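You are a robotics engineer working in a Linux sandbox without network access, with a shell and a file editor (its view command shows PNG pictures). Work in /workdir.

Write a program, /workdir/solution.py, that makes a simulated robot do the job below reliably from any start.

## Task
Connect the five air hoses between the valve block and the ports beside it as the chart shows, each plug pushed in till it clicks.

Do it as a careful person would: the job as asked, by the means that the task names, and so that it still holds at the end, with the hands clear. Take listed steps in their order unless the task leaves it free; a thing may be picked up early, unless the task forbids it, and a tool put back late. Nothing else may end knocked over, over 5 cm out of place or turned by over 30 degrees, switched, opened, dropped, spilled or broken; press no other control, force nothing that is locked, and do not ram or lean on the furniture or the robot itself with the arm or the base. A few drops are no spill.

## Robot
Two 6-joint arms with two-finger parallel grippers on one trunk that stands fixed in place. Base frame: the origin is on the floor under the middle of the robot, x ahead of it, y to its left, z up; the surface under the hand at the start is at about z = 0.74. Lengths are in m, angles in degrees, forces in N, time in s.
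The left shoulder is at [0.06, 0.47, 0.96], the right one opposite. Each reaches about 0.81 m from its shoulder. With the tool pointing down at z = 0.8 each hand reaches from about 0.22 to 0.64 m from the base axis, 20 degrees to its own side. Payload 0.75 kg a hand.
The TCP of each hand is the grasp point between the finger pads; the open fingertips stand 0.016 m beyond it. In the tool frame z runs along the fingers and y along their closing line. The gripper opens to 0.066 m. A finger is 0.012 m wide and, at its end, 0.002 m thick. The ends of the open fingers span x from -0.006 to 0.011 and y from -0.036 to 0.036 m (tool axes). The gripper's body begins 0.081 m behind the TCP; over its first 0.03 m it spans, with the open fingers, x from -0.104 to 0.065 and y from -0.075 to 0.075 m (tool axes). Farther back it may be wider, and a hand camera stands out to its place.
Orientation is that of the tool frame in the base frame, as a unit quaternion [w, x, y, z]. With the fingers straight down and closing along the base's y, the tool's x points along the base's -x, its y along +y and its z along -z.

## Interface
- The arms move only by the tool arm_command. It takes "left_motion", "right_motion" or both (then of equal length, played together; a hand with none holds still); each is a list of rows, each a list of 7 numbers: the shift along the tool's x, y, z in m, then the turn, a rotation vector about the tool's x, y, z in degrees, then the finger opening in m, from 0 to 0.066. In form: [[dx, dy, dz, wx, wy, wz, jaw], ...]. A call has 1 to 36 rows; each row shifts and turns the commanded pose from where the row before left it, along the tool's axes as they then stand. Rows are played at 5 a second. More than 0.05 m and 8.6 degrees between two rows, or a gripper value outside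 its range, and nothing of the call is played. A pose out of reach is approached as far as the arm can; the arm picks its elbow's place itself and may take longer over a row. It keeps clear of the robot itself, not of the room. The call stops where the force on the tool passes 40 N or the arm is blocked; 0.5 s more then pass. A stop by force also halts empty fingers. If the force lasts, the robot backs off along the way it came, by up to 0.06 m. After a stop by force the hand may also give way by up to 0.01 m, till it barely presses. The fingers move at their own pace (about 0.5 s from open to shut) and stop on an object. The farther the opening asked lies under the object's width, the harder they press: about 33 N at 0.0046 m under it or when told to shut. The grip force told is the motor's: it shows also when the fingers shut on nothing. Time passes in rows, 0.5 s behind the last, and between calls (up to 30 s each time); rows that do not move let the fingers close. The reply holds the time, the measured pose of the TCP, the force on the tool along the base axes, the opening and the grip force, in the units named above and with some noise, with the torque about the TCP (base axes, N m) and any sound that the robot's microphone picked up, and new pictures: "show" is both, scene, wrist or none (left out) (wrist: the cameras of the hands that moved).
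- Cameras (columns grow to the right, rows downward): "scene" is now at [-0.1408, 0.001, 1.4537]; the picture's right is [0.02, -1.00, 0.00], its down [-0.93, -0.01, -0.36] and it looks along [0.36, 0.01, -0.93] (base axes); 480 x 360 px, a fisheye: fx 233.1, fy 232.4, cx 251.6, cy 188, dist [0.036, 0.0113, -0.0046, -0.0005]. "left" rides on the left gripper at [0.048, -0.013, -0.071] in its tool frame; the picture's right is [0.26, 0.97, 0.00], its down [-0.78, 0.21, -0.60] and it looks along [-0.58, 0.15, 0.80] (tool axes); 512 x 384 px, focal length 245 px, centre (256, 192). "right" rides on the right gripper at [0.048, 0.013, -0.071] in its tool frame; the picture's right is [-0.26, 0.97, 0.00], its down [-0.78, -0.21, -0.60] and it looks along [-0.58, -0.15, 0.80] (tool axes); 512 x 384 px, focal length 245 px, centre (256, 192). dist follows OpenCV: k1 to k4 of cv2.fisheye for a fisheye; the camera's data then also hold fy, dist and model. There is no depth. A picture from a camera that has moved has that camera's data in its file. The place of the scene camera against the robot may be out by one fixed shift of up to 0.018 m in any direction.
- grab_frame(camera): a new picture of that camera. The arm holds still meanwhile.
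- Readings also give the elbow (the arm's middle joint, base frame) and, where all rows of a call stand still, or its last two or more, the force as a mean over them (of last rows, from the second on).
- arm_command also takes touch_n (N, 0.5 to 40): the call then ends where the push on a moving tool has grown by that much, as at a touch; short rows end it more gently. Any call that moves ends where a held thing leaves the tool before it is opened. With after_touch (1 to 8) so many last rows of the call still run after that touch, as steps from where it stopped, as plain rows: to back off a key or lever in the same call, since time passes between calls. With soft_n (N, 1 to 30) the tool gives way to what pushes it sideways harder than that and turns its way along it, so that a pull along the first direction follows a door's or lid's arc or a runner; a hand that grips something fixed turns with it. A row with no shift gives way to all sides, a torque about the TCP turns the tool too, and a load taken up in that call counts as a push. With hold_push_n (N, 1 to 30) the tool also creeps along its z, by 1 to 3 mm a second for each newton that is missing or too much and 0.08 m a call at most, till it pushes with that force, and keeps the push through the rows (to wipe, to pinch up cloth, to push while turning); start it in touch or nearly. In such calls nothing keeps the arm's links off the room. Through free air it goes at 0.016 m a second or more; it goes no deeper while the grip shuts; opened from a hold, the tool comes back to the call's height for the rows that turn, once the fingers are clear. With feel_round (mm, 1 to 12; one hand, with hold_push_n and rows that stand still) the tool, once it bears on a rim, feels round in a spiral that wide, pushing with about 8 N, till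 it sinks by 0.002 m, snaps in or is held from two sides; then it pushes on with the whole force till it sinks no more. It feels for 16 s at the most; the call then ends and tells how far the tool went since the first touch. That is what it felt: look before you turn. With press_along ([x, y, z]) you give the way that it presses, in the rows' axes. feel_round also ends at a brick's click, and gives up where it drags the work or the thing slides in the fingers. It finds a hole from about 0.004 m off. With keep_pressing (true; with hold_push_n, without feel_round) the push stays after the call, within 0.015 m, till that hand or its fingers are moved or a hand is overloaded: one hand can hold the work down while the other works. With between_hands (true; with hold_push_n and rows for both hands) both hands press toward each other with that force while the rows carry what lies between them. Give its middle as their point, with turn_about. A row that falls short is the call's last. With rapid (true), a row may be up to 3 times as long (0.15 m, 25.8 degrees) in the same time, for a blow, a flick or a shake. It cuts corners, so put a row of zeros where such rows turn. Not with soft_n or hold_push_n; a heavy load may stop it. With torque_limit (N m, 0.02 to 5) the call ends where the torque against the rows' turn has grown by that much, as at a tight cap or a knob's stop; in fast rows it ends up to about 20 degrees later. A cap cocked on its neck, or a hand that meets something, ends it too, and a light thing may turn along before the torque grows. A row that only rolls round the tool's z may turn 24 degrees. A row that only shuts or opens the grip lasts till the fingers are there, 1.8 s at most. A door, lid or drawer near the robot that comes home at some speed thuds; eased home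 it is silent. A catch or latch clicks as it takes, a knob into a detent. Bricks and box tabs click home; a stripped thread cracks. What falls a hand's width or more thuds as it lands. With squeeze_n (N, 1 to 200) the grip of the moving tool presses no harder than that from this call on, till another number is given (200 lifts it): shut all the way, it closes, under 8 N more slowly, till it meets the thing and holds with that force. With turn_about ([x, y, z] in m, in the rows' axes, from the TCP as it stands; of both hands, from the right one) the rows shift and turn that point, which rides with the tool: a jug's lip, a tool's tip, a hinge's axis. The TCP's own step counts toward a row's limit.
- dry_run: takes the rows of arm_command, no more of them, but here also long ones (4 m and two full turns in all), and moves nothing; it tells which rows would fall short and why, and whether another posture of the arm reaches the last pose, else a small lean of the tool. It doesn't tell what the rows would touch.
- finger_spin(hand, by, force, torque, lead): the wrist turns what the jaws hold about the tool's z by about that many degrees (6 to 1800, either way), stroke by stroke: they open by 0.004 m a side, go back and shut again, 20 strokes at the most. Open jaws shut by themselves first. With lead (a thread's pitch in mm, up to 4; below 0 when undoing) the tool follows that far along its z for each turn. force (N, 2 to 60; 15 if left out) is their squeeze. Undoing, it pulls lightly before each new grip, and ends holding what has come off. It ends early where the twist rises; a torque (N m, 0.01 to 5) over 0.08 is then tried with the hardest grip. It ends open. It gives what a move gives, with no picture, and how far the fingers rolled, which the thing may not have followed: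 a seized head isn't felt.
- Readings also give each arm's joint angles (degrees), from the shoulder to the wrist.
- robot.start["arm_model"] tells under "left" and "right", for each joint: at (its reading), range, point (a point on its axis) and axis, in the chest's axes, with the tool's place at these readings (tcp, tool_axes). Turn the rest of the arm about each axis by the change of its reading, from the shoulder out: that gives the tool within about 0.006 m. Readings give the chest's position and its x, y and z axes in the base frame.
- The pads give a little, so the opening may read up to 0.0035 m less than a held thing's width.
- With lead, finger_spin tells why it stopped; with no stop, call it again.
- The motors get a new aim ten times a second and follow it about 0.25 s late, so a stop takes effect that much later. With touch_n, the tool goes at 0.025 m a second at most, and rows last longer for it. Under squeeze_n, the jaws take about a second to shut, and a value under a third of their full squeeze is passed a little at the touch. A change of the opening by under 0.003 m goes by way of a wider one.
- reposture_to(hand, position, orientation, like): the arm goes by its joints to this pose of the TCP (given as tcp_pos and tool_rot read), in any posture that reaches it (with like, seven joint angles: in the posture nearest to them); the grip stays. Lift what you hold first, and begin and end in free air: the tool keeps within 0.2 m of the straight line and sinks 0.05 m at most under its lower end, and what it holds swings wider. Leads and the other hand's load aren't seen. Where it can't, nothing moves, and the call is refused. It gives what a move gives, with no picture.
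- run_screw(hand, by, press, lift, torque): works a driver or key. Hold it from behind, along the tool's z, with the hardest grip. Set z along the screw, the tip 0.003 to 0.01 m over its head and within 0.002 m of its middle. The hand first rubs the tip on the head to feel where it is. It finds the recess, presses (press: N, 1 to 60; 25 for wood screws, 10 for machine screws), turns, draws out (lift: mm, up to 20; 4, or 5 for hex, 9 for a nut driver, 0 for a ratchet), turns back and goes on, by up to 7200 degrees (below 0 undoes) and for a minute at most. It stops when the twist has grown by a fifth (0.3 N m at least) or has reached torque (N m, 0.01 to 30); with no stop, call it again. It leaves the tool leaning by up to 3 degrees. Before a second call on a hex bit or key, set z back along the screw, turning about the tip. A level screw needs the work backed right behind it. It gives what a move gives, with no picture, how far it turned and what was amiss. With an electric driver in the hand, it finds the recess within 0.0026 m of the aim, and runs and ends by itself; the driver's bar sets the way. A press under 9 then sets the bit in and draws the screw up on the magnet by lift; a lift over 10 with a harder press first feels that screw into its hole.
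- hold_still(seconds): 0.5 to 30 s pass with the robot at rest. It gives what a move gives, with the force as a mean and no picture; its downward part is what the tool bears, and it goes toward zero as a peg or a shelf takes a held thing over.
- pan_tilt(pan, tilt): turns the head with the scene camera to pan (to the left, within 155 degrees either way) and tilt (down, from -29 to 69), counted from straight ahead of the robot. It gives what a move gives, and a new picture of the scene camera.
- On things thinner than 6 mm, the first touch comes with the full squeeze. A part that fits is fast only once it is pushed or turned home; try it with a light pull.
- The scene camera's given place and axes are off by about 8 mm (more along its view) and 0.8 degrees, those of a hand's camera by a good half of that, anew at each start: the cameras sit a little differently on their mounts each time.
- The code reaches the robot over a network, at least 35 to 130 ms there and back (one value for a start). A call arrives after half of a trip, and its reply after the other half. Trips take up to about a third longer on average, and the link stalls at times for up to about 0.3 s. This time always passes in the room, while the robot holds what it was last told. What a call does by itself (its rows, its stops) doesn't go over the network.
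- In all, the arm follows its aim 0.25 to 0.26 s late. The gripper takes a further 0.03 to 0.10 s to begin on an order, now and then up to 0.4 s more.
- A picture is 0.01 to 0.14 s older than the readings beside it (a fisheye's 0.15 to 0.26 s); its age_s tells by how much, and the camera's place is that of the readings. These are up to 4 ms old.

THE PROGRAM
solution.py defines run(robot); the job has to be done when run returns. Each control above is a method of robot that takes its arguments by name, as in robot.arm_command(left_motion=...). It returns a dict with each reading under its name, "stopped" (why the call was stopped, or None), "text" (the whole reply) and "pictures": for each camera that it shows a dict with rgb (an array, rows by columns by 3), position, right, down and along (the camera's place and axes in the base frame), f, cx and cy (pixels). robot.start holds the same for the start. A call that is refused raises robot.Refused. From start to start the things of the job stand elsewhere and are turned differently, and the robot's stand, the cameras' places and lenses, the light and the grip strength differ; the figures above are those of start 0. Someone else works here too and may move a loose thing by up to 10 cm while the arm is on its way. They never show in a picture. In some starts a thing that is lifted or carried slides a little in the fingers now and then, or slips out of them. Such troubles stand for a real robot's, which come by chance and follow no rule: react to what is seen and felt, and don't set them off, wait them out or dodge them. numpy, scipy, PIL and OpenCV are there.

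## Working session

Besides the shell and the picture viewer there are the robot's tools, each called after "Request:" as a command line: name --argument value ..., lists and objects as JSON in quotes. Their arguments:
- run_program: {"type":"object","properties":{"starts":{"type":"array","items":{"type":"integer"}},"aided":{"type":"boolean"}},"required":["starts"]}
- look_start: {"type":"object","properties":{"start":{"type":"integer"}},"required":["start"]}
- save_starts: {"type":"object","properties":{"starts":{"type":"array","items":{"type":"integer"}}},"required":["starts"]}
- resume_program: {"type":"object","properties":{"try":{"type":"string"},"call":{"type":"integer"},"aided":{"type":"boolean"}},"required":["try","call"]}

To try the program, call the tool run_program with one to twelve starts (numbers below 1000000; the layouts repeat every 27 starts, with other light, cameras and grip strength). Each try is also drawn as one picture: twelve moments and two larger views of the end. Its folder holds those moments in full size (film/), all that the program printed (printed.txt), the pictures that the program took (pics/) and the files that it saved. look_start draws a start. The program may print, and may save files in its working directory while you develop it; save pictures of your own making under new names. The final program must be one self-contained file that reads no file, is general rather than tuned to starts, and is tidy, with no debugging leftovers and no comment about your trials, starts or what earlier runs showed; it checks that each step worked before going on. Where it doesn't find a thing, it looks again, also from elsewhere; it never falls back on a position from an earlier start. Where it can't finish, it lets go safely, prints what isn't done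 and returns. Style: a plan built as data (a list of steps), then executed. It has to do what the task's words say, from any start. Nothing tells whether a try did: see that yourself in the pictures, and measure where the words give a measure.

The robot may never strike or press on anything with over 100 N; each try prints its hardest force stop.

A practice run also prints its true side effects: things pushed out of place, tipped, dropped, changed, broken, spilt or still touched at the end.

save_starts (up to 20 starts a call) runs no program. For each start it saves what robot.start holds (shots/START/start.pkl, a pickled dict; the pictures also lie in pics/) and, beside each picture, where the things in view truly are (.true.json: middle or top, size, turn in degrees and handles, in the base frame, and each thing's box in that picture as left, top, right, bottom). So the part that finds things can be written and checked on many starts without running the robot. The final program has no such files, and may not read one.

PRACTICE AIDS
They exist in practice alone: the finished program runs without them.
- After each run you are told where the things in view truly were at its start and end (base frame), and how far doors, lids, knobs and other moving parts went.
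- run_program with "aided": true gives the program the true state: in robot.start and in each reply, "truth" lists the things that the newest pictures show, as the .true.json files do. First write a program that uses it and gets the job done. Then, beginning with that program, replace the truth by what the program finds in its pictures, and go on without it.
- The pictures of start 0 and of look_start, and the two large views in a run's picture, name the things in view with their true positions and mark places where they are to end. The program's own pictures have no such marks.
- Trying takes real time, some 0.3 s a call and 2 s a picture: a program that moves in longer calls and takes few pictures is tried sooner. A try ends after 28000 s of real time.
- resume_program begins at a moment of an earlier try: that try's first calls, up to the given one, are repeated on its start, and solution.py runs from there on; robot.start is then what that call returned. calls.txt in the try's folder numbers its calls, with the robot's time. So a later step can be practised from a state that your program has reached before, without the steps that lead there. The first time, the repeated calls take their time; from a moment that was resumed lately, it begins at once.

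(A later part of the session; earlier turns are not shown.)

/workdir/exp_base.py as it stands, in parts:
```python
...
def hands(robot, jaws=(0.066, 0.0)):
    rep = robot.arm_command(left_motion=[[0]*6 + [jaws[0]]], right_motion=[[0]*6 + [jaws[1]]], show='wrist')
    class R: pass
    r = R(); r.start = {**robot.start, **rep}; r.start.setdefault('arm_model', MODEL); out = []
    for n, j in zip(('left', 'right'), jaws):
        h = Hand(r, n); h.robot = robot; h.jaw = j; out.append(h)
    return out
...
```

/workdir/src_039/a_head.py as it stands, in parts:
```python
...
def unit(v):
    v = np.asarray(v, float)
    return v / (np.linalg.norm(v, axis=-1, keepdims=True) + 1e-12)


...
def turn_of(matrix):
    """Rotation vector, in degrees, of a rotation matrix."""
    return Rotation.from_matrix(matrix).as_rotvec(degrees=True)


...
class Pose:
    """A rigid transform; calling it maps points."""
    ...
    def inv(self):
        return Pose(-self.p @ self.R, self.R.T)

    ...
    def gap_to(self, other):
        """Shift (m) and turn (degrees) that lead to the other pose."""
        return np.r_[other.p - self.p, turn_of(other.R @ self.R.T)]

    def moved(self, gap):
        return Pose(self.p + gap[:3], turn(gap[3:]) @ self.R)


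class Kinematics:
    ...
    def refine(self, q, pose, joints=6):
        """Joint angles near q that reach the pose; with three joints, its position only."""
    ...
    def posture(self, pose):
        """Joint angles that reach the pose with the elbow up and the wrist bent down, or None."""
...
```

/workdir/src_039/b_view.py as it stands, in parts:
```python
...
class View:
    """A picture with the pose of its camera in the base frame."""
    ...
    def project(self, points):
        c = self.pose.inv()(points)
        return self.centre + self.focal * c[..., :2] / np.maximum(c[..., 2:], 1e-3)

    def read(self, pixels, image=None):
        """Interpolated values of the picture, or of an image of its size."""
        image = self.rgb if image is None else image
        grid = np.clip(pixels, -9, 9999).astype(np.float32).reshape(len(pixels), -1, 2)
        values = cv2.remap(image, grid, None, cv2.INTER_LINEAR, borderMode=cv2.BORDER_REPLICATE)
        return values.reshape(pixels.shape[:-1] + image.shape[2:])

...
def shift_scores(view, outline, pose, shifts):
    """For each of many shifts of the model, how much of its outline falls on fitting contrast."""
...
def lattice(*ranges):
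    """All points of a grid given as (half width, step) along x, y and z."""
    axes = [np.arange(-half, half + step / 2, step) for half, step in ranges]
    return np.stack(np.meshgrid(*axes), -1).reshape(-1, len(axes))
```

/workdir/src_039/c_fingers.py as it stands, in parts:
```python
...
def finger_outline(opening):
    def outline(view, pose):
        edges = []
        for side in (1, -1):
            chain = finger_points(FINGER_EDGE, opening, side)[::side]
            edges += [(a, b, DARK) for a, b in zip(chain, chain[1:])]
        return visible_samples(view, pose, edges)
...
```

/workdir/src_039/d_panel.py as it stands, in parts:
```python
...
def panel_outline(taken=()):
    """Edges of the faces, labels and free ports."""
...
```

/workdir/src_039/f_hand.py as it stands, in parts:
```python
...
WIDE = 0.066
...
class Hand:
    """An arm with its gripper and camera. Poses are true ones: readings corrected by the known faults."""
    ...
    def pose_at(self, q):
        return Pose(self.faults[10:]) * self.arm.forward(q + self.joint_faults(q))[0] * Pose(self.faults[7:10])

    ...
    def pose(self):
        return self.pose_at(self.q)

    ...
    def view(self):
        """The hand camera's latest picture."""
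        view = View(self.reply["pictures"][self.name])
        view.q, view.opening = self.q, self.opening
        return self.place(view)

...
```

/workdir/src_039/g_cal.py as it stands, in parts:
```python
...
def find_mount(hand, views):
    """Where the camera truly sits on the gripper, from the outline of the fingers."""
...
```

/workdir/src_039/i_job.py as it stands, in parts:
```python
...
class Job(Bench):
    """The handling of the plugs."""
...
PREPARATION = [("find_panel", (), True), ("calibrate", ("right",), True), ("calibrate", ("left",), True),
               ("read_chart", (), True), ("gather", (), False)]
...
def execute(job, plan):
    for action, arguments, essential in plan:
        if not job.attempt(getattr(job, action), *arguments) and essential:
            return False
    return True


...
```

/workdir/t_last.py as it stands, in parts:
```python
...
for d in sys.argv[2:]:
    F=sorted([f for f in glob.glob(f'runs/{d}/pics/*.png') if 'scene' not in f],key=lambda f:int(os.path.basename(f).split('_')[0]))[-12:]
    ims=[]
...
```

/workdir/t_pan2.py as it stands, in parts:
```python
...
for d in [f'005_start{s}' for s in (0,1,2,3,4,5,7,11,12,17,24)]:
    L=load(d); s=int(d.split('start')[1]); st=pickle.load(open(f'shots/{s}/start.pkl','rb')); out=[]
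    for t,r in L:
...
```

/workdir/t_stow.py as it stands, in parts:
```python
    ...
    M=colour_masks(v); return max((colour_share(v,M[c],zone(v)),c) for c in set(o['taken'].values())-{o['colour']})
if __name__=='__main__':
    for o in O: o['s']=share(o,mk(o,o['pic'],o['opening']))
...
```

```bash
cd /workdir && cat src/c_fingers.py src/g_cal.py && sed -n 60,135p src/b_view.py && sed -n 60,120p src/d_panel.py; ls t_*.py
```

```text
# ---------------------------------------------------------------- the fingers

# Silhouette of one finger in the tool frame; y counts outward from its pad.
FINGER_EDGE = np.array([[-0.0194, 0.0047, -0.03], [-0.0026, 0.0, 0.0157],
                        [0.0073, 0.0001, 0.016], [0.0070, 0.0021, 0.016], [0.0142, 0.0179, -0.02]])
FINGER_ROOT = np.array([[x, y, z] for x, inner, outer, z in (
    (-0.0194, 0.0047, 0.022, -0.03), (0.0142, 0.0037, 0.018, -0.02), (0.0235, 0.006, 0.027, -0.043),
    (0.0235, 0.007, 0.03, -0.055), (-0.026, 0.008, 0.03, -0.06)) for y in (inner, outer)])


def finger_points(points, opening, side):
    return (points + [0, opening / 2, 0]) * [1, side, 1]


def finger_outline(opening):
    def outline(view, pose):
        edges = []
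        for side in (1, -1):
            chain = finger_points(FINGER_EDGE, opening, side)[::side]
            edges += [(a, b, DARK) for a, b in zip(chain, chain[1:])]
        return visible_samples(view, pose, edges)
    return outline


def finger_mask(view, tool, opening):
    mask = np.zeros_like(view.hidden)
    for side in (1, -1):
        for part in (FINGER_EDGE, FINGER_ROOT):
            pixels = np.clip(view.project(tool(finger_points(part, opening, side))), -2e4, 2e4)
            cv2.fillConvexPoly(mask, cv2.convexHull(np.rint(pixels).astype(np.int32)), 1)
    return mask


# ---------------------------------------------------------------- calibration

def find_mount(hand, views):
    """Where the camera truly sits on the gripper, from the outline of the fingers."""
    stated, shifts = hand.stated_mount, lattice(*[(0.012, 0.001)] * 3)
    scores = -0.002 * ((shifts / 0.004) ** 2).sum(1)
    for view in views:
        view.pose, view.focal, view.hidden = stated, hand.focal, np.zeros_like(view.hidden)
        scores += shift_scores(view, finger_outline(view.opening), Pose(), shifts)
    start = Pose(shifts[scores.argmax()])
    fits = [fit_outline(view, finger_outline(view.opening), Pose(), [0.004] * 3 + [0.5] * 3, start, stated, (6, 4, 2))
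            for view in views]
    gaps = [Pose().gap_to(pose) for pose, met in fits if met > 0.85 * max(met for _, met in fits)]
    hand.mount = Pose().moved(np.median(gaps, 0)).inv() * stated


def fit_faults(hands, sightings, panel):
    """Finds the arms' faults and the row's place from sightings (hand, joints, tool in the row's frame)."""
    def unpack(values):
        for hand, faults in zip(hands, values[4:].reshape(2, -1)):
            hand.faults = faults * FAULT_SPREAD
        return Pose(panel.p + values[:3] * 0.01, turn(Z * values[3]))

    def misses(values):
        row = unpack(values)
        gaps = np.array([hand.pose_at(q).gap_to(row * tool) for hand, q, tool in sightings])
        gaps /= [0.0015] * 3 + [0.4] * 3
        gaps /= (1 + (gaps ** 2).mean(1, keepdims=True) / 4) ** 0.35
        return np.r_[gaps.ravel(), values[4:], values[3] / 2, (row.p[2] - TABLE - PORT_HEIGHT) / 0.003]

    first = np.r_[np.zeros(3), turn_of(panel.R)[2], np.concatenate([hand.faults / FAULT_SPREAD for hand in hands])]
    return unpack(least_squares(misses, first, max_nfev=15, x_scale=10.0).x)


def edge_peaks(view, pixels, normals, tints, reach):
    """Offsets and strengths of the steps met along each normal.

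    A tint weighs the log colour channels: by it the inside has to exceed the outside."""
    offsets = np.arange(-reach - 2.5, reach + 2.6, 0.5)
    line = pixels[:, None] + offsets[None, :, None] * normals[:, None]
    side = (normals[:, ::-1] * [1, -1])[:, None]
    colour = sum(view.read(line + k * side) for k in (-1, 0, 1)) / 3
    slope = np.linalg.norm(colour[:, 6:-2] - colour[:, 2:-6], axis=2)
    log = np.log(colour + 8)
    change = np.einsum("nkc,nc->nk", log[:, :-10] - log[:, 10:], tints)
    gate = np.where(tints.any(1)[:, None], np.clip(change / 0.2, 0, 1), 1)
    before, here, after = slope[:, :-2], slope[:, 1:-1], slope[:, 2:]
    contrast = here / (colour[:, 5:-5].mean(2) + 25)
    strength = gate * contrast ** 2 / (contrast ** 2 + 0.12 ** 2) * ((here >= before) & (here > after))
    shift = 0.25 * (after - before) / np.maximum(2 * here - before - after, 1e-6)
    return offsets[5:-5] + np.clip(shift, -0.25, 0.25), strength


def displaced(pose, state, pivot):
    """The pose after a shift and a turn given in the pivot's axes."""
    return pivot * Pose(state[:3], turn(state[3:6])) * pivot.inv() * pose


def fit_outline(view, outline, expected, spread, start=None, pivot=None, reaches=(5, 3, 2)):
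    """Moves a model till its outline lies on edges of the picture.

    The pose may leave the expected one by about `spread`: three shifts and three turns in the
    axes of `pivot`; a seventh number frees the view's focal length as well.
    Returns the pose and the share of the outline that is met."""
    pivot = pivot or expected
    pose, spread, focal = start or expected, np.array(spread, float), view.focal
    local = pivot.inv() * pose * expected.inv() * pivot
    state = np.r_[local.p, turn_of(local.R), 0][:len(spread)]
    for reach in reaches:
        points, normals, tints = outline(view, pose)
        if len(points) < 8:
            return pose, 0.0
        pixels = view.project(pose(points))
        offsets, strength = edge_peaks(view, pixels, normals, tints, reach)

        def across(state):
            view.focal = focal * (1 + state[6:].sum())
            return ((view.project(displaced(expected, state, pivot)(points)) - pixels) * normals).sum(1)

        slopes = np.array([across(state + step * 0.01) * 100 for step in np.diag(spread)]).T
        for width in np.geomspace(0.6 * reach, 0.7, 6):
            miss = offsets - across(state)[:, None]
            weight = strength * np.exp(-0.5 * (miss / width) ** 2)
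            miss = (weight * miss).sum(1) / (weight.sum(1) + 1e-9)
            met = weight.max(1)
            weighted = slopes.T * met / 1.5
            state += spread * np.linalg.solve(weighted @ slopes + np.eye(len(state)), weighted @ miss - state / spread)
        across(state)
        pose = displaced(expected, state, pivot)
    return pose, float(met.mean())


def shift_scores(view, outline, pose, shifts):
    """For each of many shifts of the model, how much of its outline falls on fitting contrast."""
    points, normals, tints = outline(view, pose)
    if len(points) < 8:
        return np.zeros(len(shifts))
    points, normals, tints = (column[::len(points) // 90 + 1] for column in (points, normals, tints))
    pixels = view.project(pose(points) + shifts[:, None])
    step = view.read(pixels - 2 * normals, view.soft) - view.read(pixels + 2 * normals, view.soft)
    contrast = np.where(tints.any(1), (step * tints).sum(2), 0.5 * np.abs(step).mean(2))
    return np.tanh(contrast / 0.4).mean(1)


def lattice(*ranges):
    """All points of a grid given as (half width, step) along x, y and z."""
    axes = [np.arange(-half, half + step / 2, step) for half, step in ranges]
    return np.stack(np.meshgrid(*axes), -1).reshape(-1, len(axes))
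    peaks = sorted(peaks, key=lambda at: -score[tuple(at)])[:14]
    return np.array([pixels[tuple(at)] for at in peaks]).reshape(-1, 2)


def fit_points(view, points, pixels, expected, spread, pivot):
    """The likeliest pose that puts points on pixels, and how unlikely it is."""
    spread, state = np.array(spread, float), np.zeros(6)

    def moved(state):
        return pivot * Pose(state[:3] * spread[:3], turn(state[3:] * spread[3:])) * pivot.inv() * expected

    def miss(state):
        return (pixels - view.project(moved(state)(points))).ravel() / 2.5

    for _ in range(3):
        slopes = np.array([(miss(state) - miss(state + step)) * 100 for step in np.eye(6) / 100])
        state += np.linalg.solve(slopes @ slopes.T + np.eye(6), slopes @ miss(state) - state)
    return moved(state), state @ state + miss(state) @ miss(state)


def face_agreement(view, panel):
    """How well the faces under the ports show their colours: blue, grey, black, brass, grey."""
    pixels = view.project(panel(np.c_[0 * PORT_Y, PORT_Y, 0 * PORT_Y - 0.018]))
    colour = np.log(view.read(pixels) + 8)
    warmth = colour[:, 0] - colour[:, 2]
    kind = np.where(warmth < -0.5, -1, np.where(warmth > 0.65, 1, 0))
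    wanted = np.array([-1, -1, 0, 0, 0, 0, 0, 0, 1, 0])
    return (np.where(kind == wanted, 0.3, -1.0) * view.shows(pixels)).sum()


def search_panel(view, expected, spread):
    """The row of ports in a wide view, when its place is known only roughly; and how much of its outline is met."""
    holes = find_holes(view, expected, (-0.42, -0.06), (0.40, 0.06))
    ports, pivot = np.outer(PORT_Y, Y), Pose(view.tool.p)
    guess = view.project(expected(ports))
    best, best_score = None, 2.5
    for hole in holes:
        for first in np.flatnonzero(np.linalg.norm(guess - hole, axis=1) < 150):
            pose = fit_points(view, ports[[first]], hole[None], expected, spread, pivot)[0]
            pairs, cost = {first: hole}, 0.0
            for port in np.argsort(np.abs(PORT_Y - PORT_Y[first]))[1:]:
                gaps = np.linalg.norm(holes - view.project(pose(ports[port])), axis=1)
                if gaps.min() < 22:
                    more = {**pairs, port: holes[gaps.argmin()]}
                    found = fit_points(view, ports[list(more)], np.array(list(more.values())), expected, spread, pivot)
                    if len(pairs) == 1 or found[1] < cost + 12:
                        pairs, (pose, cost) = more, found
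            score = len(pairs) + face_agreement(view, pose) - cost / 12
            if len(pairs) >= 3 and score > best_score:
                best, best_score = pose, score
    if best is None:
        return expected, 0.0
    return fit_outline(view, panel_outline(), expected, spread, best, pivot, (6, 4, 3, 2))


def track_panel(view, expected, within, spread, taken=()):
    """The row of ports in a view, when its place is nearly known; and how much of its outline is met."""
    shifts = lattice((0, 1), (within, within / 12), (within, within / 12))
    outline = panel_outline(taken)
    scores = shift_scores(view, outline, expected, shifts) - 0.02 * (shifts ** 2).sum(1) / within ** 2
    return fit_outline(view, outline, expected, spread, expected.shifted(shifts[scores.argmax()]), Pose(view.tool.p))
t_227.py
t_a.py
t_blue.py
t_blue2.py
t_body.py
t_bulge.py
t_cal.py
t_cal2.py
t_calls.py
t_ch.py
t_ch2.py
t_ch3.py
t_ch4.py
t_ch5.py
t_ch6.py
t_ch7.py
t_coil.py
t_col.py
t_cov.py
t_cr2.py
t_cr3.py
t_cr4.py
t_crowd.py
t_det.py
t_drag.py
t_draw.py
t_edge.py
t_edge2.py
t_end.py
t_feed.py
t_fin.py
t_fin2.py
t_first.py
t_fr.py
t_held.py
t_hist.py
t_hose.py
t_k.py
t_k2.py
t_kin.py
t_lag.py
t_lane.py
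t_last.py
t_lay.py
t_look.py
t_mos.py
t_ns.py
t_out.py
t_pan.py
t_pan2.py
t_pics.py
t_plug.py
t_prep.py
t_rcal.py
t_sag0.py
t_sag1.py
t_sd.py
t_seat.py
t_seat2.py
t_sheet.py
t_slide.py
t_smoke.py
t_spot.py
t_spring.py
t_stow.py
t_stow0.py
t_stow2.py
t_trap.py
t_trunk.py
t_v.py
```

```bash
cd /workdir && cat t_rcal.py; echo ------; cat t_prep.py
```

```text
# replays the preparation of a logged run; the pictures come from the log
import glob,time,pickle,sys,os
exec(''.join(open(f).read() for f in sorted(glob.glob(os.environ.get('SRC','src')+'/*.py'))))
np.set_printoptions(precision=1,suppress=True,linewidth=200)
class End(Exception): pass
class Replay:
    Refused=type('Refused',(Exception,),{})
    def __init__(s,d): s.L=pickle.load(open(f'runs/{d}/log.pkl','rb')); s.start=s.L[0][2]; s.i=0
    def __getattr__(s,n):
        def f(**k):
            s.i+=1
            if s.i>=len(s.L): raise End
            return s.L[s.i][2]
        return f
sp,fh,fo=search_panel,find_holes,fit_outline; S={}; ims=[]
def find_holes(*a):
    S['h']=fh(*a); return S['h']
def fit_outline(*a,**k):
    r=fo(*a,**k); S['f']=r; return r
def search_panel(view,exp,*a):
    S['f']=None; r=sp(view,exp,*a)
    im=np.ascontiguousarray(R.L[R.i][2]['pictures'][list(R.L[R.i][2]['pictures'])[0]]['rgb'][...,::-1]).copy()
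    for h in S['h']: cv2.circle(im,tuple(int(v) for v in h),7,(0,255,255),1)
    for pose,c in ((exp,(0,0,255)),(S['f'] and S['f'][0],(0,255,0))):
        if pose:
            for h in view.project(pose(np.outer(PORT_Y,Y))): cv2.drawMarker(im,tuple(int(np.clip(v,-999,999)) for v in h),c,0,9,1)
    ims.append(im[::-1,::-1])
    t=Pose(view.tool.p)
    print(R.i,'holes',len(S['h']),'ok' if r else 'NO',S['f'] and (round(S['f'][1],2),Pose().gap_to(t.inv()*S['f'][0]*exp.inv()*t)*[1e3,1e3,1e3,1,1,1]),'panel',exp.p*1e3)
    return r
R=Replay(sys.argv[1]); job=Job(R)
try: execute(job,PREPARATION[:3])
except End: print('end of log')
for h in job.hands: print(h.name,h.faults[:7],h.mount.p*1e3,h.focal)
ims+=[0*ims[0]]*(-len(ims)%4)
cv2.imwrite('v/a.png',cv2.resize(np.vstack([np.hstack(ims[i:i+4]) for i in range(0,len(ims),4)]),None,fx=.9,fy=.9,interpolation=cv2.INTER_AREA))
------
# replays find_panel + calibrate on the logged runs with the given source
import glob,time,pickle,sys,os
exec(''.join(open(f).read() for f in sorted(glob.glob('src/*.py'))))
np.set_printoptions(precision=0,suppress=True)
class End(Exception): pass
class Replay:
    Refused=type('Refused',(Exception,),{})
    def __init__(s,d): s.L=pickle.load(open(d,'rb')); s.start=s.L[0][2]; s.i=0
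    def __getattr__(s,n):
        def f(**k):
            if k.get('show')=='wrist':
                name='left' if 'left_motion' in k else 'right'; j=s.i+1
                while j<len(s.L) and not s.L[j][2].get('pictures'): j+=1
                if j<len(s.L) and name in s.L[j][2]['pictures']: s.i=j
                elif name not in s.L[s.i][2]['pictures']:
                    while j<len(s.L) and name not in s.L[j][2].get('pictures',{}): j+=1
                    if j>=len(s.L): raise End
                    s.i=j
            return s.L[s.i][2]|{'stopped':None,'text':''}
        return f
sp=search_panel
def search_panel(*a):
    r=sp(*a); out.append('%d'%round(100*r[1])); return r
for d in sorted(glob.glob('prep/*'))[::-1][int(sys.argv[1])::2]:
    R=Replay(d); job=Job(R); out=[]
    try:
        for st in PREPARATION[:3]: execute(job,[st]); out.append('|')
    except End: out.append('end')
    print(d[14:-4],*out,job.panel.p*1e3,round(turn_of(job.panel.R)[2],1),flush=True)
```

```bash
cd /workdir && cat > t_pcal.py <<'E'
# replays the calibration of any run from its pictures
import glob,json,pickle,sys,os
exec(''.join(open(f).read() for f in sorted(glob.glob(os.environ.get('SRC','src')+'/*.py'))))
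np.set_printoptions(precision=1,suppress=True,linewidth=200)
def load(d):
    global F,job
    F=sorted([f for f in glob.glob(f'runs/{d}/pics/*.png') if 'scene' not in f],key=lambda f:int(os.path.basename(f).split('_')[0]))
    s=d.split('start')[1]
    class R: start=pickle.load(open(f'shots/{s}/start.pkl','rb')); Refused=RuntimeError
    job=Job(R); F=F[2:]; return job
def pic(h,f):
    p=json.load(open(f[:-4]+'.json')); p['rgb']=cv2.imread(f)[...,::-1]
    h.read=View(p).pose*h.stated_mount.inv(); h.q=h.arm.refine(h.arm.posture(h.read),h.read); h.reply={'pictures':{h.name:p}}
    v=h.view(); v.f=f; return v
def go(h,pose,via=(),jaw=None,look=False,**k):
    if jaw is not None: h.jaw=h.opening=jaw
    if look:
        f=F.pop(0); assert h.name in f,(h.name,f); return pic(h,f)
Hand.go=go; Hand.grip=lambda h,j:None
def draw(v,pose,outline,c):
    im=getattr(v,'im',None)
    if im is None: im=v.im=cv2.imread(v.f)
    for p in v.project(pose(outline(v,pose)[0])): cv2.circle(im,tuple(int(round(x)) for x in p),0,c,-1)
    return im
def sheet(ims,n=4,f=.9):
    ims=[i[::-1,::-1] for i in ims]; ims+=[0*ims[0]]*(-len(ims)%n)
    cv2.imwrite('v/a.png',cv2.resize(np.vstack([np.hstack(ims[i:i+n]) for i in range(0,len(ims),n)]),None,fx=f,fy=f,interpolation=cv2.INTER_AREA))
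def report():
    print('panel',job.panel.p*1e3,turn_of(job.panel.R))
    for h in job.hands:
        e=np.array([h.pose_at(q).gap_to(job.panel*t)*[1e3,1e3,1e3,1,1,1] for g,q,t in job.sightings if g is h])
        print(h.name,'faults',h.faults[:7],h.faults[7:]*1e3,'mount',h.stated_mount.gap_to(h.mount)*[1e3,1e3,1e3,1,1,1],h.focal,'n',len(e),'max',np.abs(e).max(0))
if __name__=='__main__':
    sp=search_panel; V=[]
    def search_panel(v,*a):
        r=sp(v,*a); print(v.f[-13:],round(r[1],2),r[0].p*1e3,turn_of(r[0].R))
        if 'right' in v.f and r[1]>0: 
            draw(v,r[0],panel_outline(),(0,255,0))
            if v not in V: V.append(v)
        return r
    load(sys.argv[1]); execute(job,PREPARATION[:3]); report()
    h=job.hands[1]; ims=[]
    for v in h.finger_views:
        v.pose=h.mount; ims.append(draw(v,Pose(),finger_outline(v.opening),(0,255,0)))
    sheet(ims+[v.im for v in V])
E
python t_pcal.py 039_start234
```

```text
/011_left.png 0.83 [507.7 -11.3 782.6] [-5.6  2.6  5.5]
/011_left.png 0.83 [507.7 -11.3 782.6] [-5.6  2.6  5.5]
/011_left.png 0.83 [507.7 -11.3 782.6] [-5.6  2.6  5.5]
/011_left.png 0.0 [630.   0. 785.] [0. 0. 0.]
015_right.png 0.78 [530.9 -58.6 770.9] [ 1.1  1.7 -7.1]
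015_right.png 0.78 [530.9 -58.6 770.9] [ 1.1  1.7 -7.1]
015_right.png 0.78 [530.9 -58.6 770.9] [ 1.1  1.7 -7.1]
015_right.png 0.32 [557.5 -50.  758.9] [ 2.9  3.9 -3.1]
016_right.png 0.75 [517.3 -10.6 787.9] [ 0.7 -0.6  1.3]
018_right.png 0.82 [502.8 -13.4 782. ] [0.7 1.  1.8]
019_right.png 0.67 [509.  -15.5 782.6] [0.3 0.  0.8]
021_right.png 0.82 [509.9 -12.8 780.7] [0.4 0.1 0.4]
022_right.png 0.8 [510.  -12.8 780.9] [0.4 0.  0.7]
024_right.png 0.8 [510.2 -13.8 780.6] [ 0.3 -0.2  0.8]
025_right.png 0.76 [510.9 -16.3 780.1] [ 0.1 -0.3  0.6]
/029_left.png 0.79 [511.5 -15.9 783.1] [-0.4 -0.1  0.6]
/030_left.png 0.84 [507.6 -15.6 779.6] [-0.4  0.2  0.4]
/032_left.png 0.72 [508.9 -14.6 779.9] [-0.2  0.2  0.9]
/033_left.png 0.83 [507.2 -15.  779.9] [-0.2  0.4  0.8]
/035_left.png 0.82 [507.  -14.4 779.8] [-0.1  0.   0.7]
/036_left.png 0.81 [508.4 -14.9 780. ] [ 0.1 -0.3  0.7]
/038_left.png 0.8 [508.2 -13.7 779.3] [ 0.  -0.2  0.9]
panel [508.4 -14.  779.8] [0.  0.  0.8]
left faults [ 0.6  0.8 -0.2 -3.5  1.7 -4.   0.6] [ 0.3  0.3  0.8  0.5 -1.5  0.2] mount [ 2.1  0.1  0.6  0.3 -0.  -0.6] [244. 244.] n 7 max [1.1 0.7 0.5 0.2 0.2 0.2]
right faults [ 2.5  0.4  0.4 -3.7 -2.6 -2.  -2.6] [ 2.2  1.7 -3.7 -0.5  1.5  2.1] mount [ 2.2 -5.   0.9 -0.4  0.  -1.3] [244.3 244.3] n 7 max [1.  1.5 0.9 0.3 0.3 0.2]
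```

View /workdir/v/a.png

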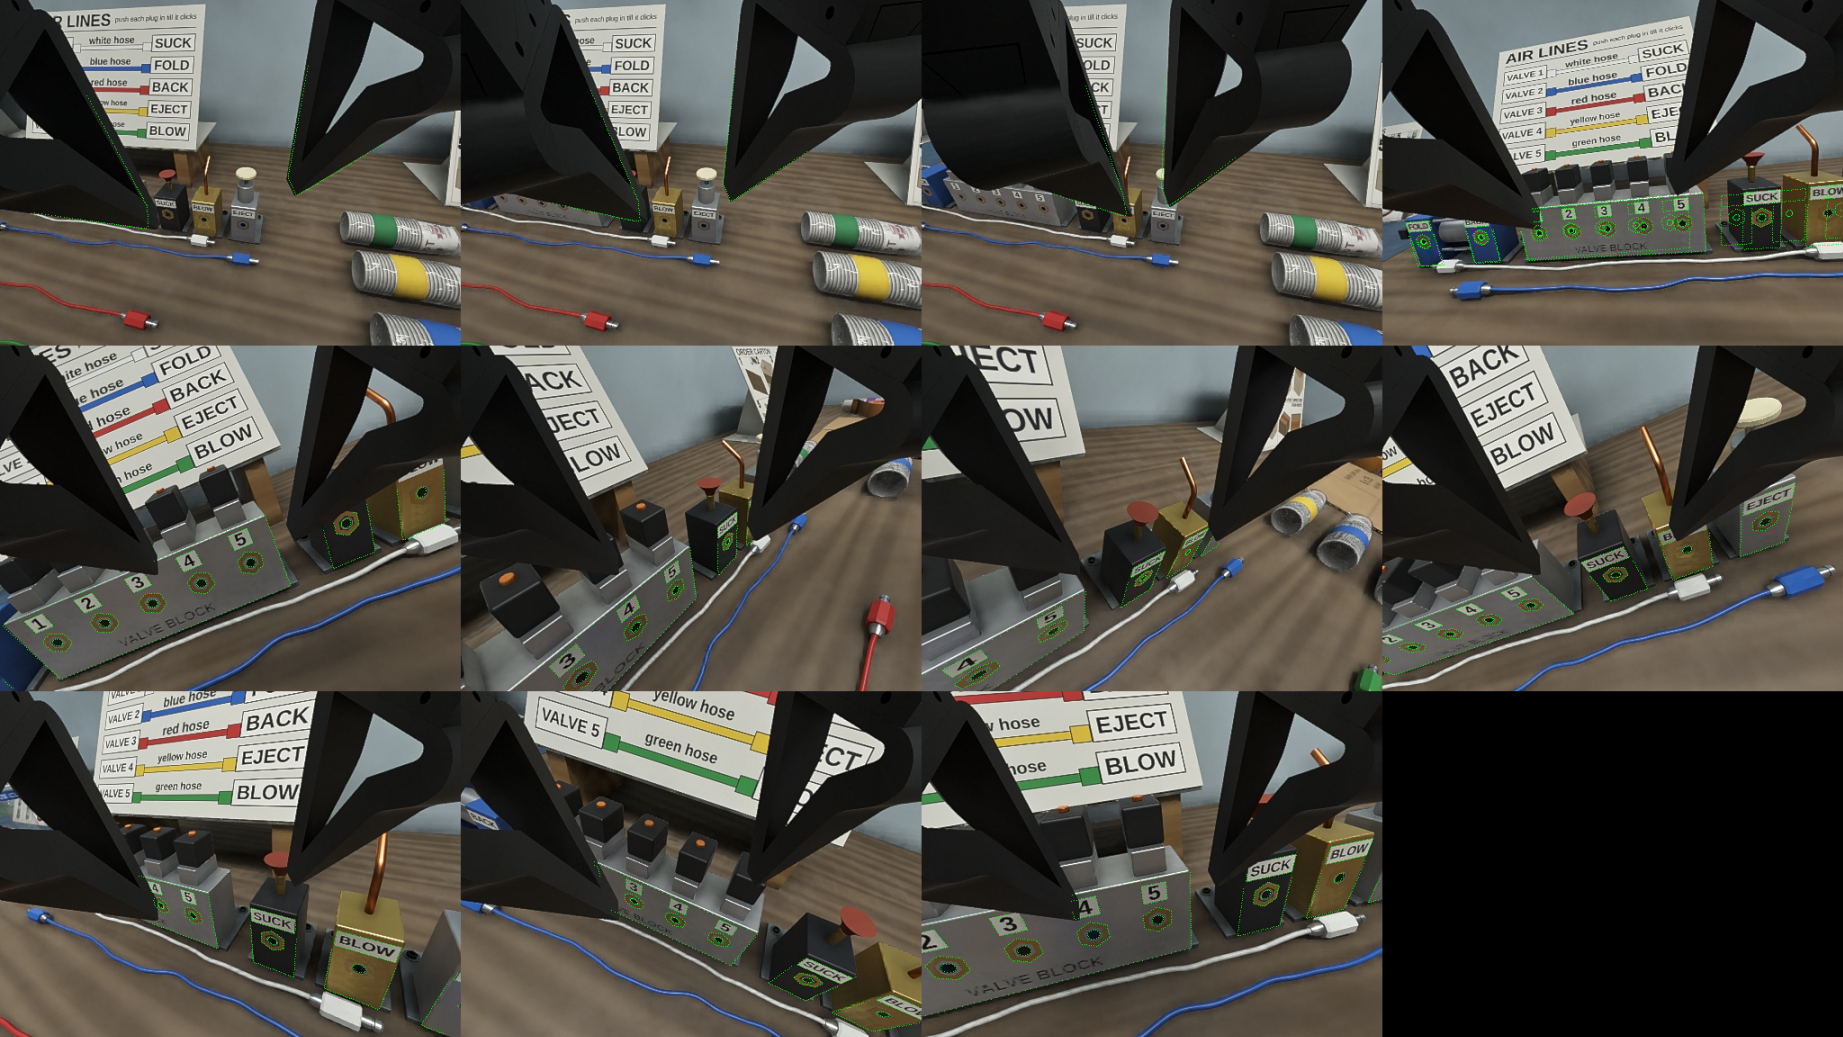

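```bash
cd /workdir && cat > t_mnt.py <<'E'
import sys; a=sys.argv
src=open('t_pcal.py').read().split("if __name__")[0]; exec(src)
load(a[1]); h=job.hands[1]
V=[]
for f,j in zip([f for f in F if 'right' in f][:3],(WIDE,.04,.018)):
    h.opening=j; V.append(pic(h,f))
fo=fit_outline
def fit_outline(*a,**k):
    r=fo(*a,**k); print('start',a[4].p*1e3,'->',Pose().gap_to(r[0])*[1e3,1e3,1e3,1,1,1],round(r[1],2)); return r
find_mount(h,V); print(h.stated_mount.gap_to(h.mount)*[1e3,1e3,1e3,1,1,1], h.stated_mount.p*1e3,h.focal)
ims=[]
for v in V:
    v.pose=h.mount; v.im=np.uint8(255*(cv2.imread(v.f)/255)**.6); ims.append(draw(v,Pose(),finger_outline(v.opening),(0,255,0))[110:340,140:440])
sheet(ims,3,2)
E
python t_mnt.py 039_start234
```

```text
start [-2.  3. -2.] -> [-2.3  4.2 -0.8  0.4 -0.1  1.3] 0.78
start [-2.  3. -2.] -> [-2.2  3.3 -0.7  0.4  0.   1.5] 0.79
start [-2.  3. -2.] -> [-5.2  0.9  7.1  0.2 -0.2 -0.2] 0.85
[ 2.4 -5.   0.6 -0.4  0.1 -1.3] [ 48.1  12.8 -71.6] [245.2 245.2]
```

View /workdir/v/a.png

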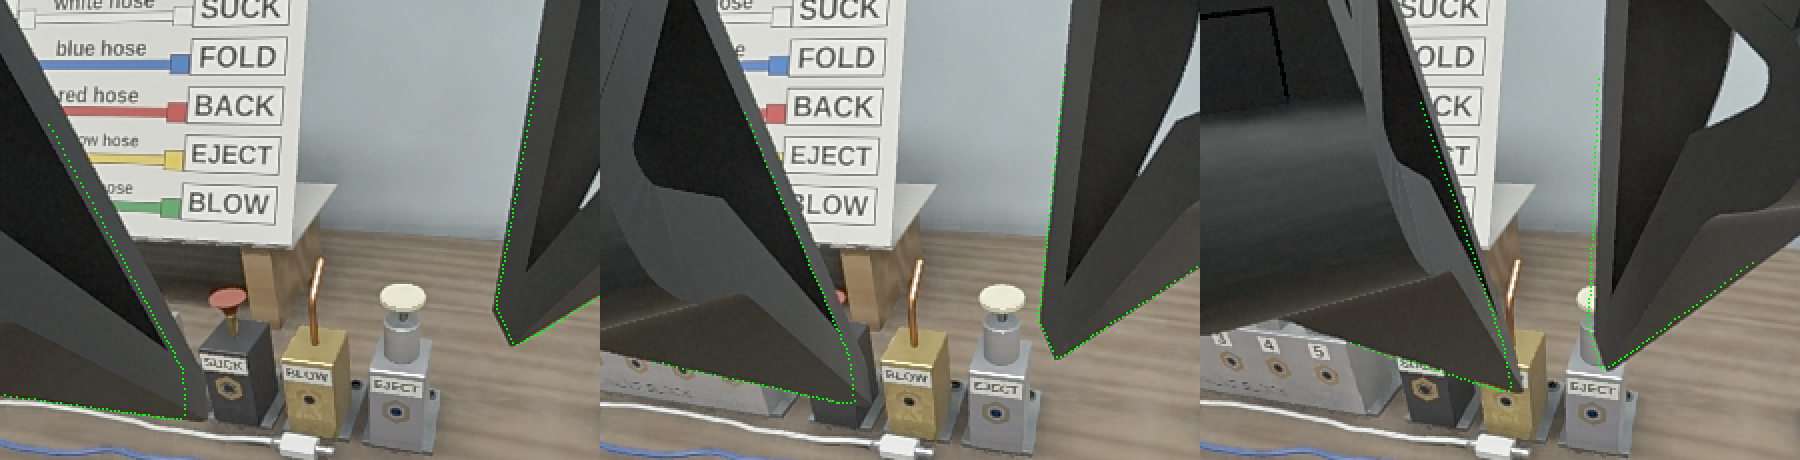

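```bash
cd /workdir && cat > t_mnt2.py <<'E'
import glob,json,pickle,sys,os,time
exec(''.join(open(f).read() for f in sorted(glob.glob('src/*.py'))))
np.set_printoptions(precision=1,suppress=True,linewidth=200)
cv2.setNumThreads(1)
def mk(s):
    class R: start=pickle.load(open(f'shots/{s}/start.pkl','rb')); Refused=RuntimeError
    return Job(R)
if len(sys.argv)<2:
    for s in (0,1,2,3,234):
        print([(h.stated_mount.p*1e3,turn_of(h.stated_mount.R),h.focal[0]) for h in mk(s).hands])
    sys.exit()
job=mk(0); seen=set(); D=[]
for d in sorted(glob.glob('runs/0[23]*'))[::-1]:
    s=d.split('start')[1]
    if s not in seen and s.isdigit() and int(d[5:8])>=27: seen.add(s); D.append(d)
out=[]
for d in D[int(sys.argv[1])::2]:
    F=sorted([f for f in glob.glob(f'{d}/pics/*.png') if 'scene' not in f],key=lambda f:int(os.path.basename(f).split('_')[0]))[2:]
    for h in job.hands:
        V=[]
        for f,j in zip([f for f in F if h.name in f][:3],(WIDE,.04,.018)):
            p=json.load(open(f[:-4]+'.json')); p['rgb']=cv2.imread(f)[...,::-1]; v=View(p); v.opening=j; V.append(v); h.focal=v.focal
        if len(V)<3: continue
        find_mount(h,V); old=h.mount
        stated=h.stated_mount; along=unit(Z*0.01-stated.p)
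        shifts=lattice((0.009,0.001),(0.009,0.001),(0,1))@stated.R.T; res=[]
        for depth in np.arange(-0.018,0.019,0.003):
            sh=shifts+along*depth
            sc=sum(shift_scores(v,finger_outline(v.opening),Pose(),sh) for v in V)
            fits=[fit_outline(v,finger_outline(v.opening),Pose(),[0.004]*3+[0.5]*3,Pose(sh[sc.argmax()]),stated,(6,4,2)) for v in V]
            res.append((depth,sc.max(),[m for _,m in fits],[Pose().gap_to(p) for p,_ in fits]))
        b=max(res,key=lambda r:sum(r[2])); new=Pose().moved(np.median(b[3],0)).inv()*stated
        out.append((d,h.name,res,old.p,new.p))
        print(d[5:],h.name[0],'old',(old.p-stated.p)@stated.R*1e3,'new',(new.p-stated.p)@stated.R*1e3,'d%.1f'%(np.linalg.norm(new.p-old.p)*1e3),np.array(b[2])*100,'spread%.1f'%(np.ptp(np.array(b[3])[:,:3],axis=0).max()*1e3),flush=True)
pickle.dump(out,open(f'mnt{sys.argv[1]}.pkl','wb'))
E
python t_mnt2.py; (export OMP_NUM_THREADS=1 OPENBLAS_NUM_THREADS=1; timeout 400 python t_mnt2.py 0 > m0.txt & timeout 400 python t_mnt2.py 1 > m1.txt; wait); cat m0.txt m1.txt | wc -l; cat m0.txt m1.txt | grep -v " d0\.[0-5]"; echo; cat m0.txt m1.txt | grep -v "spread0"| grep -v "spread1\.[0-4]"
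```

```text
[(array([ 47.1, -12.9, -70.2]), array([-31.1, -23.9,  72.4]), np.float64(245.2)), (array([ 48.2,  13.1, -71.7]), array([-25.6, -33.3, 100.8]), np.float64(245.2))]
[(array([ 48.3, -13.5, -70.3]), array([-31.3, -23.8,  72.6]), np.float64(245.2)), (array([ 47.5,  13.1, -71.4]), array([-25.6, -33.2, 100.9]), np.float64(245.2))]
[(array([ 48.5, -12.4, -70.3]), array([-31.1, -23.9,  72.5]), np.float64(245.2)), (array([ 48.2,  12.2, -71.7]), array([-25.8, -33.3, 100.9]), np.float64(245.2))]
[(array([ 48.4, -12.8, -70.2]), array([-31. , -24. ,  72.4]), np.float64(245.2)), (array([ 47.8,  12.7, -71.6]), array([-25.5, -33.4, 100.8]), np.float64(245.2))]
[(array([ 47.8, -12. , -70.3]), array([-31.1, -23.9,  72.4]), np.float64(245.2)), (array([ 48.1,  12.8, -71.6]), array([-25.6, -33.4, 100.8]), np.float64(245.2))]
178
035_start216 r old [-4.   4.4 -5.9] new [-7.1  2.1  2.9] d9.6 [82.4 83.9 86.7] spread8.0
034_start204 r old [-0.3  3.7 -5.3] new [-3.4  1.9  2.2] d8.4 [87.1 85.3 82.3] spread7.4
032_start130 r old [-0.6 -0.1  0.9] new [-3.9 -1.7  8.3] d8.3 [86.5 81.6 88.4] spread8.5
028_start129 r old [ 2.1 -0.6 -0.6] new [ 1.6 -0.8  0.3] d1.0 [84.6 86.2 86.5] spread6.8
027_start123 r old [2.9 2.2 3. ] new [-0.   0.6  9.5] d7.2 [85.6 87.1 76.9] spread7.4
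027_start121 r old [ 0.1  1.3 -4.2] new [ 0.1  1.1 -3.5] d0.7 [89.1 80.2 75.5] spread6.8
038_start230 r old [ 1.3  5.3 -0.8] new [-1.6  3.4  6.6] d8.2 [85.5 86.6 93. ] spread7.8

039_start281 r old [ 3.9 -0.2  3.3] new [ 3.5 -0.3  3.6] d0.5 [92.2 87.5 85.5] spread5.7
035_start223 r old [-1.5  0.6  4.1] new [-1.5  0.6  4.2] d0.1 [90.4 89.8 76. ] spread6.6
035_start216 r old [-4.   4.4 -5.9] new [-7.1  2.1  2.9] d9.6 [82.4 83.9 86.7] spread8.0
034_start204 r old [-0.3  3.7 -5.3] new [-3.4  1.9  2.2] d8.4 [87.1 85.3 82.3] spread7.4
033_start173 r old [-4.8  1.  -2.6] new [-5.   1.  -2.4] d0.3 [94.4 83.6 69.3] spread10.0
032_start148 r old [ 2.3 -0.3 -7.6] new [ 2.3 -0.3 -7.6] d0.0 [86.9 78.2 83.7] spread2.0
032_start130 r old [-0.6 -0.1  0.9] new [-3.9 -1.7  8.3] d8.3 [86.5 81.6 88.4] spread8.5
028_start129 r old [ 2.1 -0.6 -0.6] new [ 1.6 -0.8  0.3] d1.0 [84.6 86.2 86.5] spread6.8
027_start123 r old [2.9 2.2 3. ] new [-0.   0.6  9.5] d7.2 [85.6 87.1 76.9] spread7.4
027_start121 r old [ 0.1  1.3 -4.2] new [ 0.1  1.1 -3.5] d0.7 [89.1 80.2 75.5] spread6.8
039_start243 l old [-0.7 -1.5 -1.1] new [-0.7 -1.5 -1.1] d0.0 [88.4 92.6 85.1] spread2.1
039_start234 r old [-2.5  1.1 -8.1] new [-2.6  1.1 -8.1] d0.1 [81.5 79.2 84.3] spread7.8
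038_start232 r old [ 0.2 -2.  -8.3] new [ 0.2 -2.  -8.3] d0.0 [88.6 92.2 89.2] spread1.6
038_start230 r old [ 1.3  5.3 -0.8] new [-1.6  3.4  6.6] d8.2 [85.5 86.6 93. ] spread7.8
035_start225 l old [-1.   1.4 -7.5] new [-0.9  1.4 -7.5] d0.0 [93.1 95.2 88.2] spread1.5
034_start205 r old [ 6.6 -0.9  0.1] new [ 6.6 -0.9  0.1] d0.0 [89.8 90.1 77.6] spread3.2
033_start169 r old [ 1.9  1.2 -3.7] new [ 1.9  1.2 -3.7] d0.1 [90.5 85.6 75.6] spread1.5
032_start146 r old [-3.9  0.3  6.4] new [-4.   0.3  6.5] d0.1 [94.2 86.1 70.1] spread9.2
028_start126 r old [-2.8  1.  -1.7] new [-2.9  1.  -1.6] d0.1 [91.3 81.3 85.3] spread7.9
```

```bash
cd /workdir && python - <<'E'
p='/workdir/src/g_cal.py'; s=open(p).read()
a=s.index('def find_mount'); b=s.index('def fit_faults')
s=s[:a]+'''def find_mount(hand, views):
    """Where the camera truly sits on the gripper, from the outline of the fingers at several openings.

    A single view can mistake a finger's inner edge for its outline, so the fit is taken on which all agree."""
    stated, spread, guesses = hand.stated_mount, np.repeat([0.004, 0.5], 3), []
    for view in views:
        view.pose, view.focal, view.hidden = stated, hand.focal, np.zeros_like(view.hidden)

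    def fits(expected, spread, start, reaches):
        return [fit_outline(view, finger_outline(view.opening), expected, spread, start, stated, reaches)
                for view in views]

    for depth in np.linspace(-0.015, 0.015, 7):
        shifts = (lattice((0.012, 0.001), (0.012, 0.001), (0, 1)) + Z * depth) @ stated.R.T
        scores = sum(shift_scores(view, finger_outline(view.opening), Pose(), shifts) for view in views)
        guesses += [pose for pose, _ in fits(Pose(), spread, Pose(shifts[scores.argmax()]), (6, 4, 2))]
    best = max(guesses, key=lambda pose: sum(met for _, met in fits(pose, spread / 40, pose, (2,))))
    gaps = [Pose().gap_to(pose) for pose, _ in fits(Pose(), spread, best, (2, 2))]
    hand.mount = Pose().moved(np.median(gaps, 0)).inv() * stated


'''+s[b:]
open(p,'w').write(s)
E
cat > t_mnt3.py <<'E'
import glob,json,pickle,sys,os,time
exec(''.join(open(f).read() for f in sorted(glob.glob('src_039/*.py')))); old_mount=find_mount
exec(open('src/g_cal.py').read().replace("    hand.mount = Pose().moved","    hand.dbg=(gaps,best,[(p,sum(met for _, met in fits(p, spread / 40, p, (2,)))) for p in guesses])\n    hand.mount = Pose().moved"))
np.set_printoptions(precision=1,suppress=True,linewidth=200)
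cv2.setNumThreads(1)
def mk(s):
    class R: start=pickle.load(open(f'shots/{s}/start.pkl','rb')); Refused=RuntimeError
    return Job(R)
job=mk(234); seen=set(); D=[]
for d in sorted(glob.glob('runs/0[234]*'))[::-1]:
    s=d.split('start')[1]
    if s not in seen and s.isdigit() and int(d[5:8])>=27: seen.add(s); D.append(d)
for d in D[int(sys.argv[1])::2]:
    F=sorted([f for f in glob.glob(f'{d}/pics/*.png') if 'scene' not in f],key=lambda f:int(os.path.basename(f).split('_')[0]))[2:]
    for h in job.hands:
        V=[]
        for f,j in zip([f for f in F if h.name in f][:3],(WIDE,.04,.018)):
            p=json.load(open(f[:-4]+'.json')); p['rgb']=cv2.imread(f)[...,::-1]; v=View(p); v.opening=j; V.append(v); h.focal=v.focal
        if len(V)<3: continue
        old_mount(h,V); old=h.mount; t=time.time(); find_mount(h,V); t=time.time()-t; new=h.mount; stated=h.stated_mount
        gaps,best,G=h.dbg; top=max(s for _,s in G); rival=max([s for p,s in G if np.linalg.norm(p.p-best.p)>.003],default=0); n=sum(np.linalg.norm(p.p-best.p)<.0015 for p,_ in G)
        print('%.2f'%(top-rival),d[5:],h.name[0],'top%.2f n%d'%(top,n),'old',(old.p-stated.p)@stated.R*1e3,'new',(new.p-stated.p)@stated.R*1e3,'d%.1f'%(np.linalg.norm(new.inv().p-old.inv().p)*1e3),'spread%.1f'%(np.ptp(np.array(gaps)[:,:3],axis=0).max()*1e3),'%.1fs'%t,flush=True)
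E
(export OMP_NUM_THREADS=1 OPENBLAS_NUM_THREADS=1; timeout 400 python t_mnt3.py 0 > m0.txt & timeout 400 python t_mnt3.py 1 > m1.txt; wait); cat m0.txt m1.txt | wc -l; cat m0.txt m1.txt | grep -v " d0\.[0-3]"; echo; cat m0.txt m1.txt | grep -v "spread0"| grep -v "spread1\.[0-4]"; echo; sort -n m0.txt m1.txt | head -5; echo; cat m0.txt m1.txt | grep -E " n[0-5] "
```

```text
178
0.84 034_start204 r top2.47 n12 old [-3.1  1.7  2. ] new [ 0.   3.6 -5.6] d7.9 spread0.3 0.8s
0.54 039_start234 r top2.40 n10 old [-5.4 -1.2 -0.1] new [-2.2  0.9 -8.3] d8.5 spread0.3 0.9s

0.56 032_start148 r top2.44 n6 old [ 2.6 -0.5 -7.8] new [ 2.6 -0.5 -7.8] d0.0 spread2.0 0.9s
1.10 039_start243 l top2.61 n8 old [-1.8 -1.3 -0.8] new [-1.8 -1.3 -0.8] d0.0 spread2.1 1.1s
0.88 038_start232 r top2.68 n6 old [ 0.5 -2.1 -8.5] new [ 0.5 -2.1 -8.5] d0.0 spread1.6 0.8s
0.89 035_start225 l top2.75 n9 old [-2.   1.7 -7.2] new [-2.   1.7 -7.2] d0.0 spread1.5 1.2s
0.50 034_start205 r top2.50 n8 old [ 6.9 -1.1 -0.1] new [ 6.9 -1.1 -0.1] d0.0 spread3.4 0.9s
0.81 033_start169 r top2.49 n11 old [ 2.2  1.1 -3.9] new [ 2.2  1.1 -3.9] d0.0 spread1.5 0.9s

0.50 034_start205 r top2.50 n8 old [ 6.9 -1.1 -0.1] new [ 6.9 -1.1 -0.1] d0.0 spread3.4 0.9s
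0.52 038_start224 r top2.59 n13 old [ 4.3  3.5 -1.6] new [ 4.3  3.5 -1.5] d0.0 spread0.2 0.9s
0.53 038_start231 r top2.63 n15 old [7.5 4.7 2.3] new [7.5 4.7 2.3] d0.0 spread0.3 1.3s
0.54 039_start234 r top2.40 n10 old [-5.4 -1.2 -0.1] new [-2.2  0.9 -8.3] d8.5 spread0.3 0.9s
0.55 036_start272 r top2.67 n10 old [-0.1  6.4 -1.3] new [-0.1  6.4 -1.3] d0.0 spread0.7 1.0s
```

```bash
cd /workdir && sed -i 's/def fits(expected, spread, start, reaches):/def fits(expected, leeway, start, reaches):/; s/finger_outline(view.opening), expected, spread, start, stated, reaches)/finger_outline(view.opening), expected, leeway, start, stated, reaches)/' src/g_cal.py && sed -n 1,26p src/g_cal.py && python t_pcal.py 039_start234 | tail -3 && cat src/*.py > solution.py && python -m py_compile solution.py && awk 'length>120' solution.py | wc -l && cp solution.py final_040.py && rm -rf src_040 && cp -r src src_040
```

```text
# ---------------------------------------------------------------- calibration

def find_mount(hand, views):
    """Where the camera truly sits on the gripper, from the outline of the fingers at several openings.

    A single view can mistake a finger's inner edge for its outline, so the fit is taken on which all agree."""
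    stated, spread, guesses = hand.stated_mount, np.repeat([0.004, 0.5], 3), []
    for view in views:
        view.pose, view.focal, view.hidden = stated, hand.focal, np.zeros_like(view.hidden)

    def fits(expected, leeway, start, reaches):
        return [fit_outline(view, finger_outline(view.opening), expected, leeway, start, stated, reaches)
                for view in views]

    for depth in np.linspace(-0.015, 0.015, 7):
        shifts = (lattice((0.012, 0.001), (0.012, 0.001), (0, 1)) + Z * depth) @ stated.R.T
        scores = sum(shift_scores(view, finger_outline(view.opening), Pose(), shifts) for view in views)
        guesses += [pose for pose, _ in fits(Pose(), spread, Pose(shifts[scores.argmax()]), (6, 4, 2))]
    best = max(guesses, key=lambda pose: sum(met for _, met in fits(pose, spread / 40, pose, (2,))))
    gaps = [Pose().gap_to(pose) for pose, _ in fits(Pose(), spread, best, (2, 2))]
    hand.mount = Pose().moved(np.median(gaps, 0)).inv() * stated


def fit_faults(hands, sightings, panel):
panel [508.4 -13.2 781.8] [0.  0.  0.7]
left faults [ 0.6  0.7 -0.2 -3.5  1.8 -4.1  0.9] [ 0.2  0.4  0.4  0.5 -1.1  0.7] mount [ 2.1  0.1  0.6  0.3 -0.  -0.6] [243.9 243.9] n 7 max [1.1 0.8 0.6 0.2 0.2 0.2]
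right faults [ 2.5  0.6 -0.1 -3.7 -2.5 -3.4 -0.2] [ 0.1  0.1  0.2 -0.5  1.1  0.7] mount [ 4.5 -1.1 -7.  -0.2  0.2  0.1] [244.3 244.3] n 7 max [1.  0.9 0.6 0.2 0.2 0.1]
0
```

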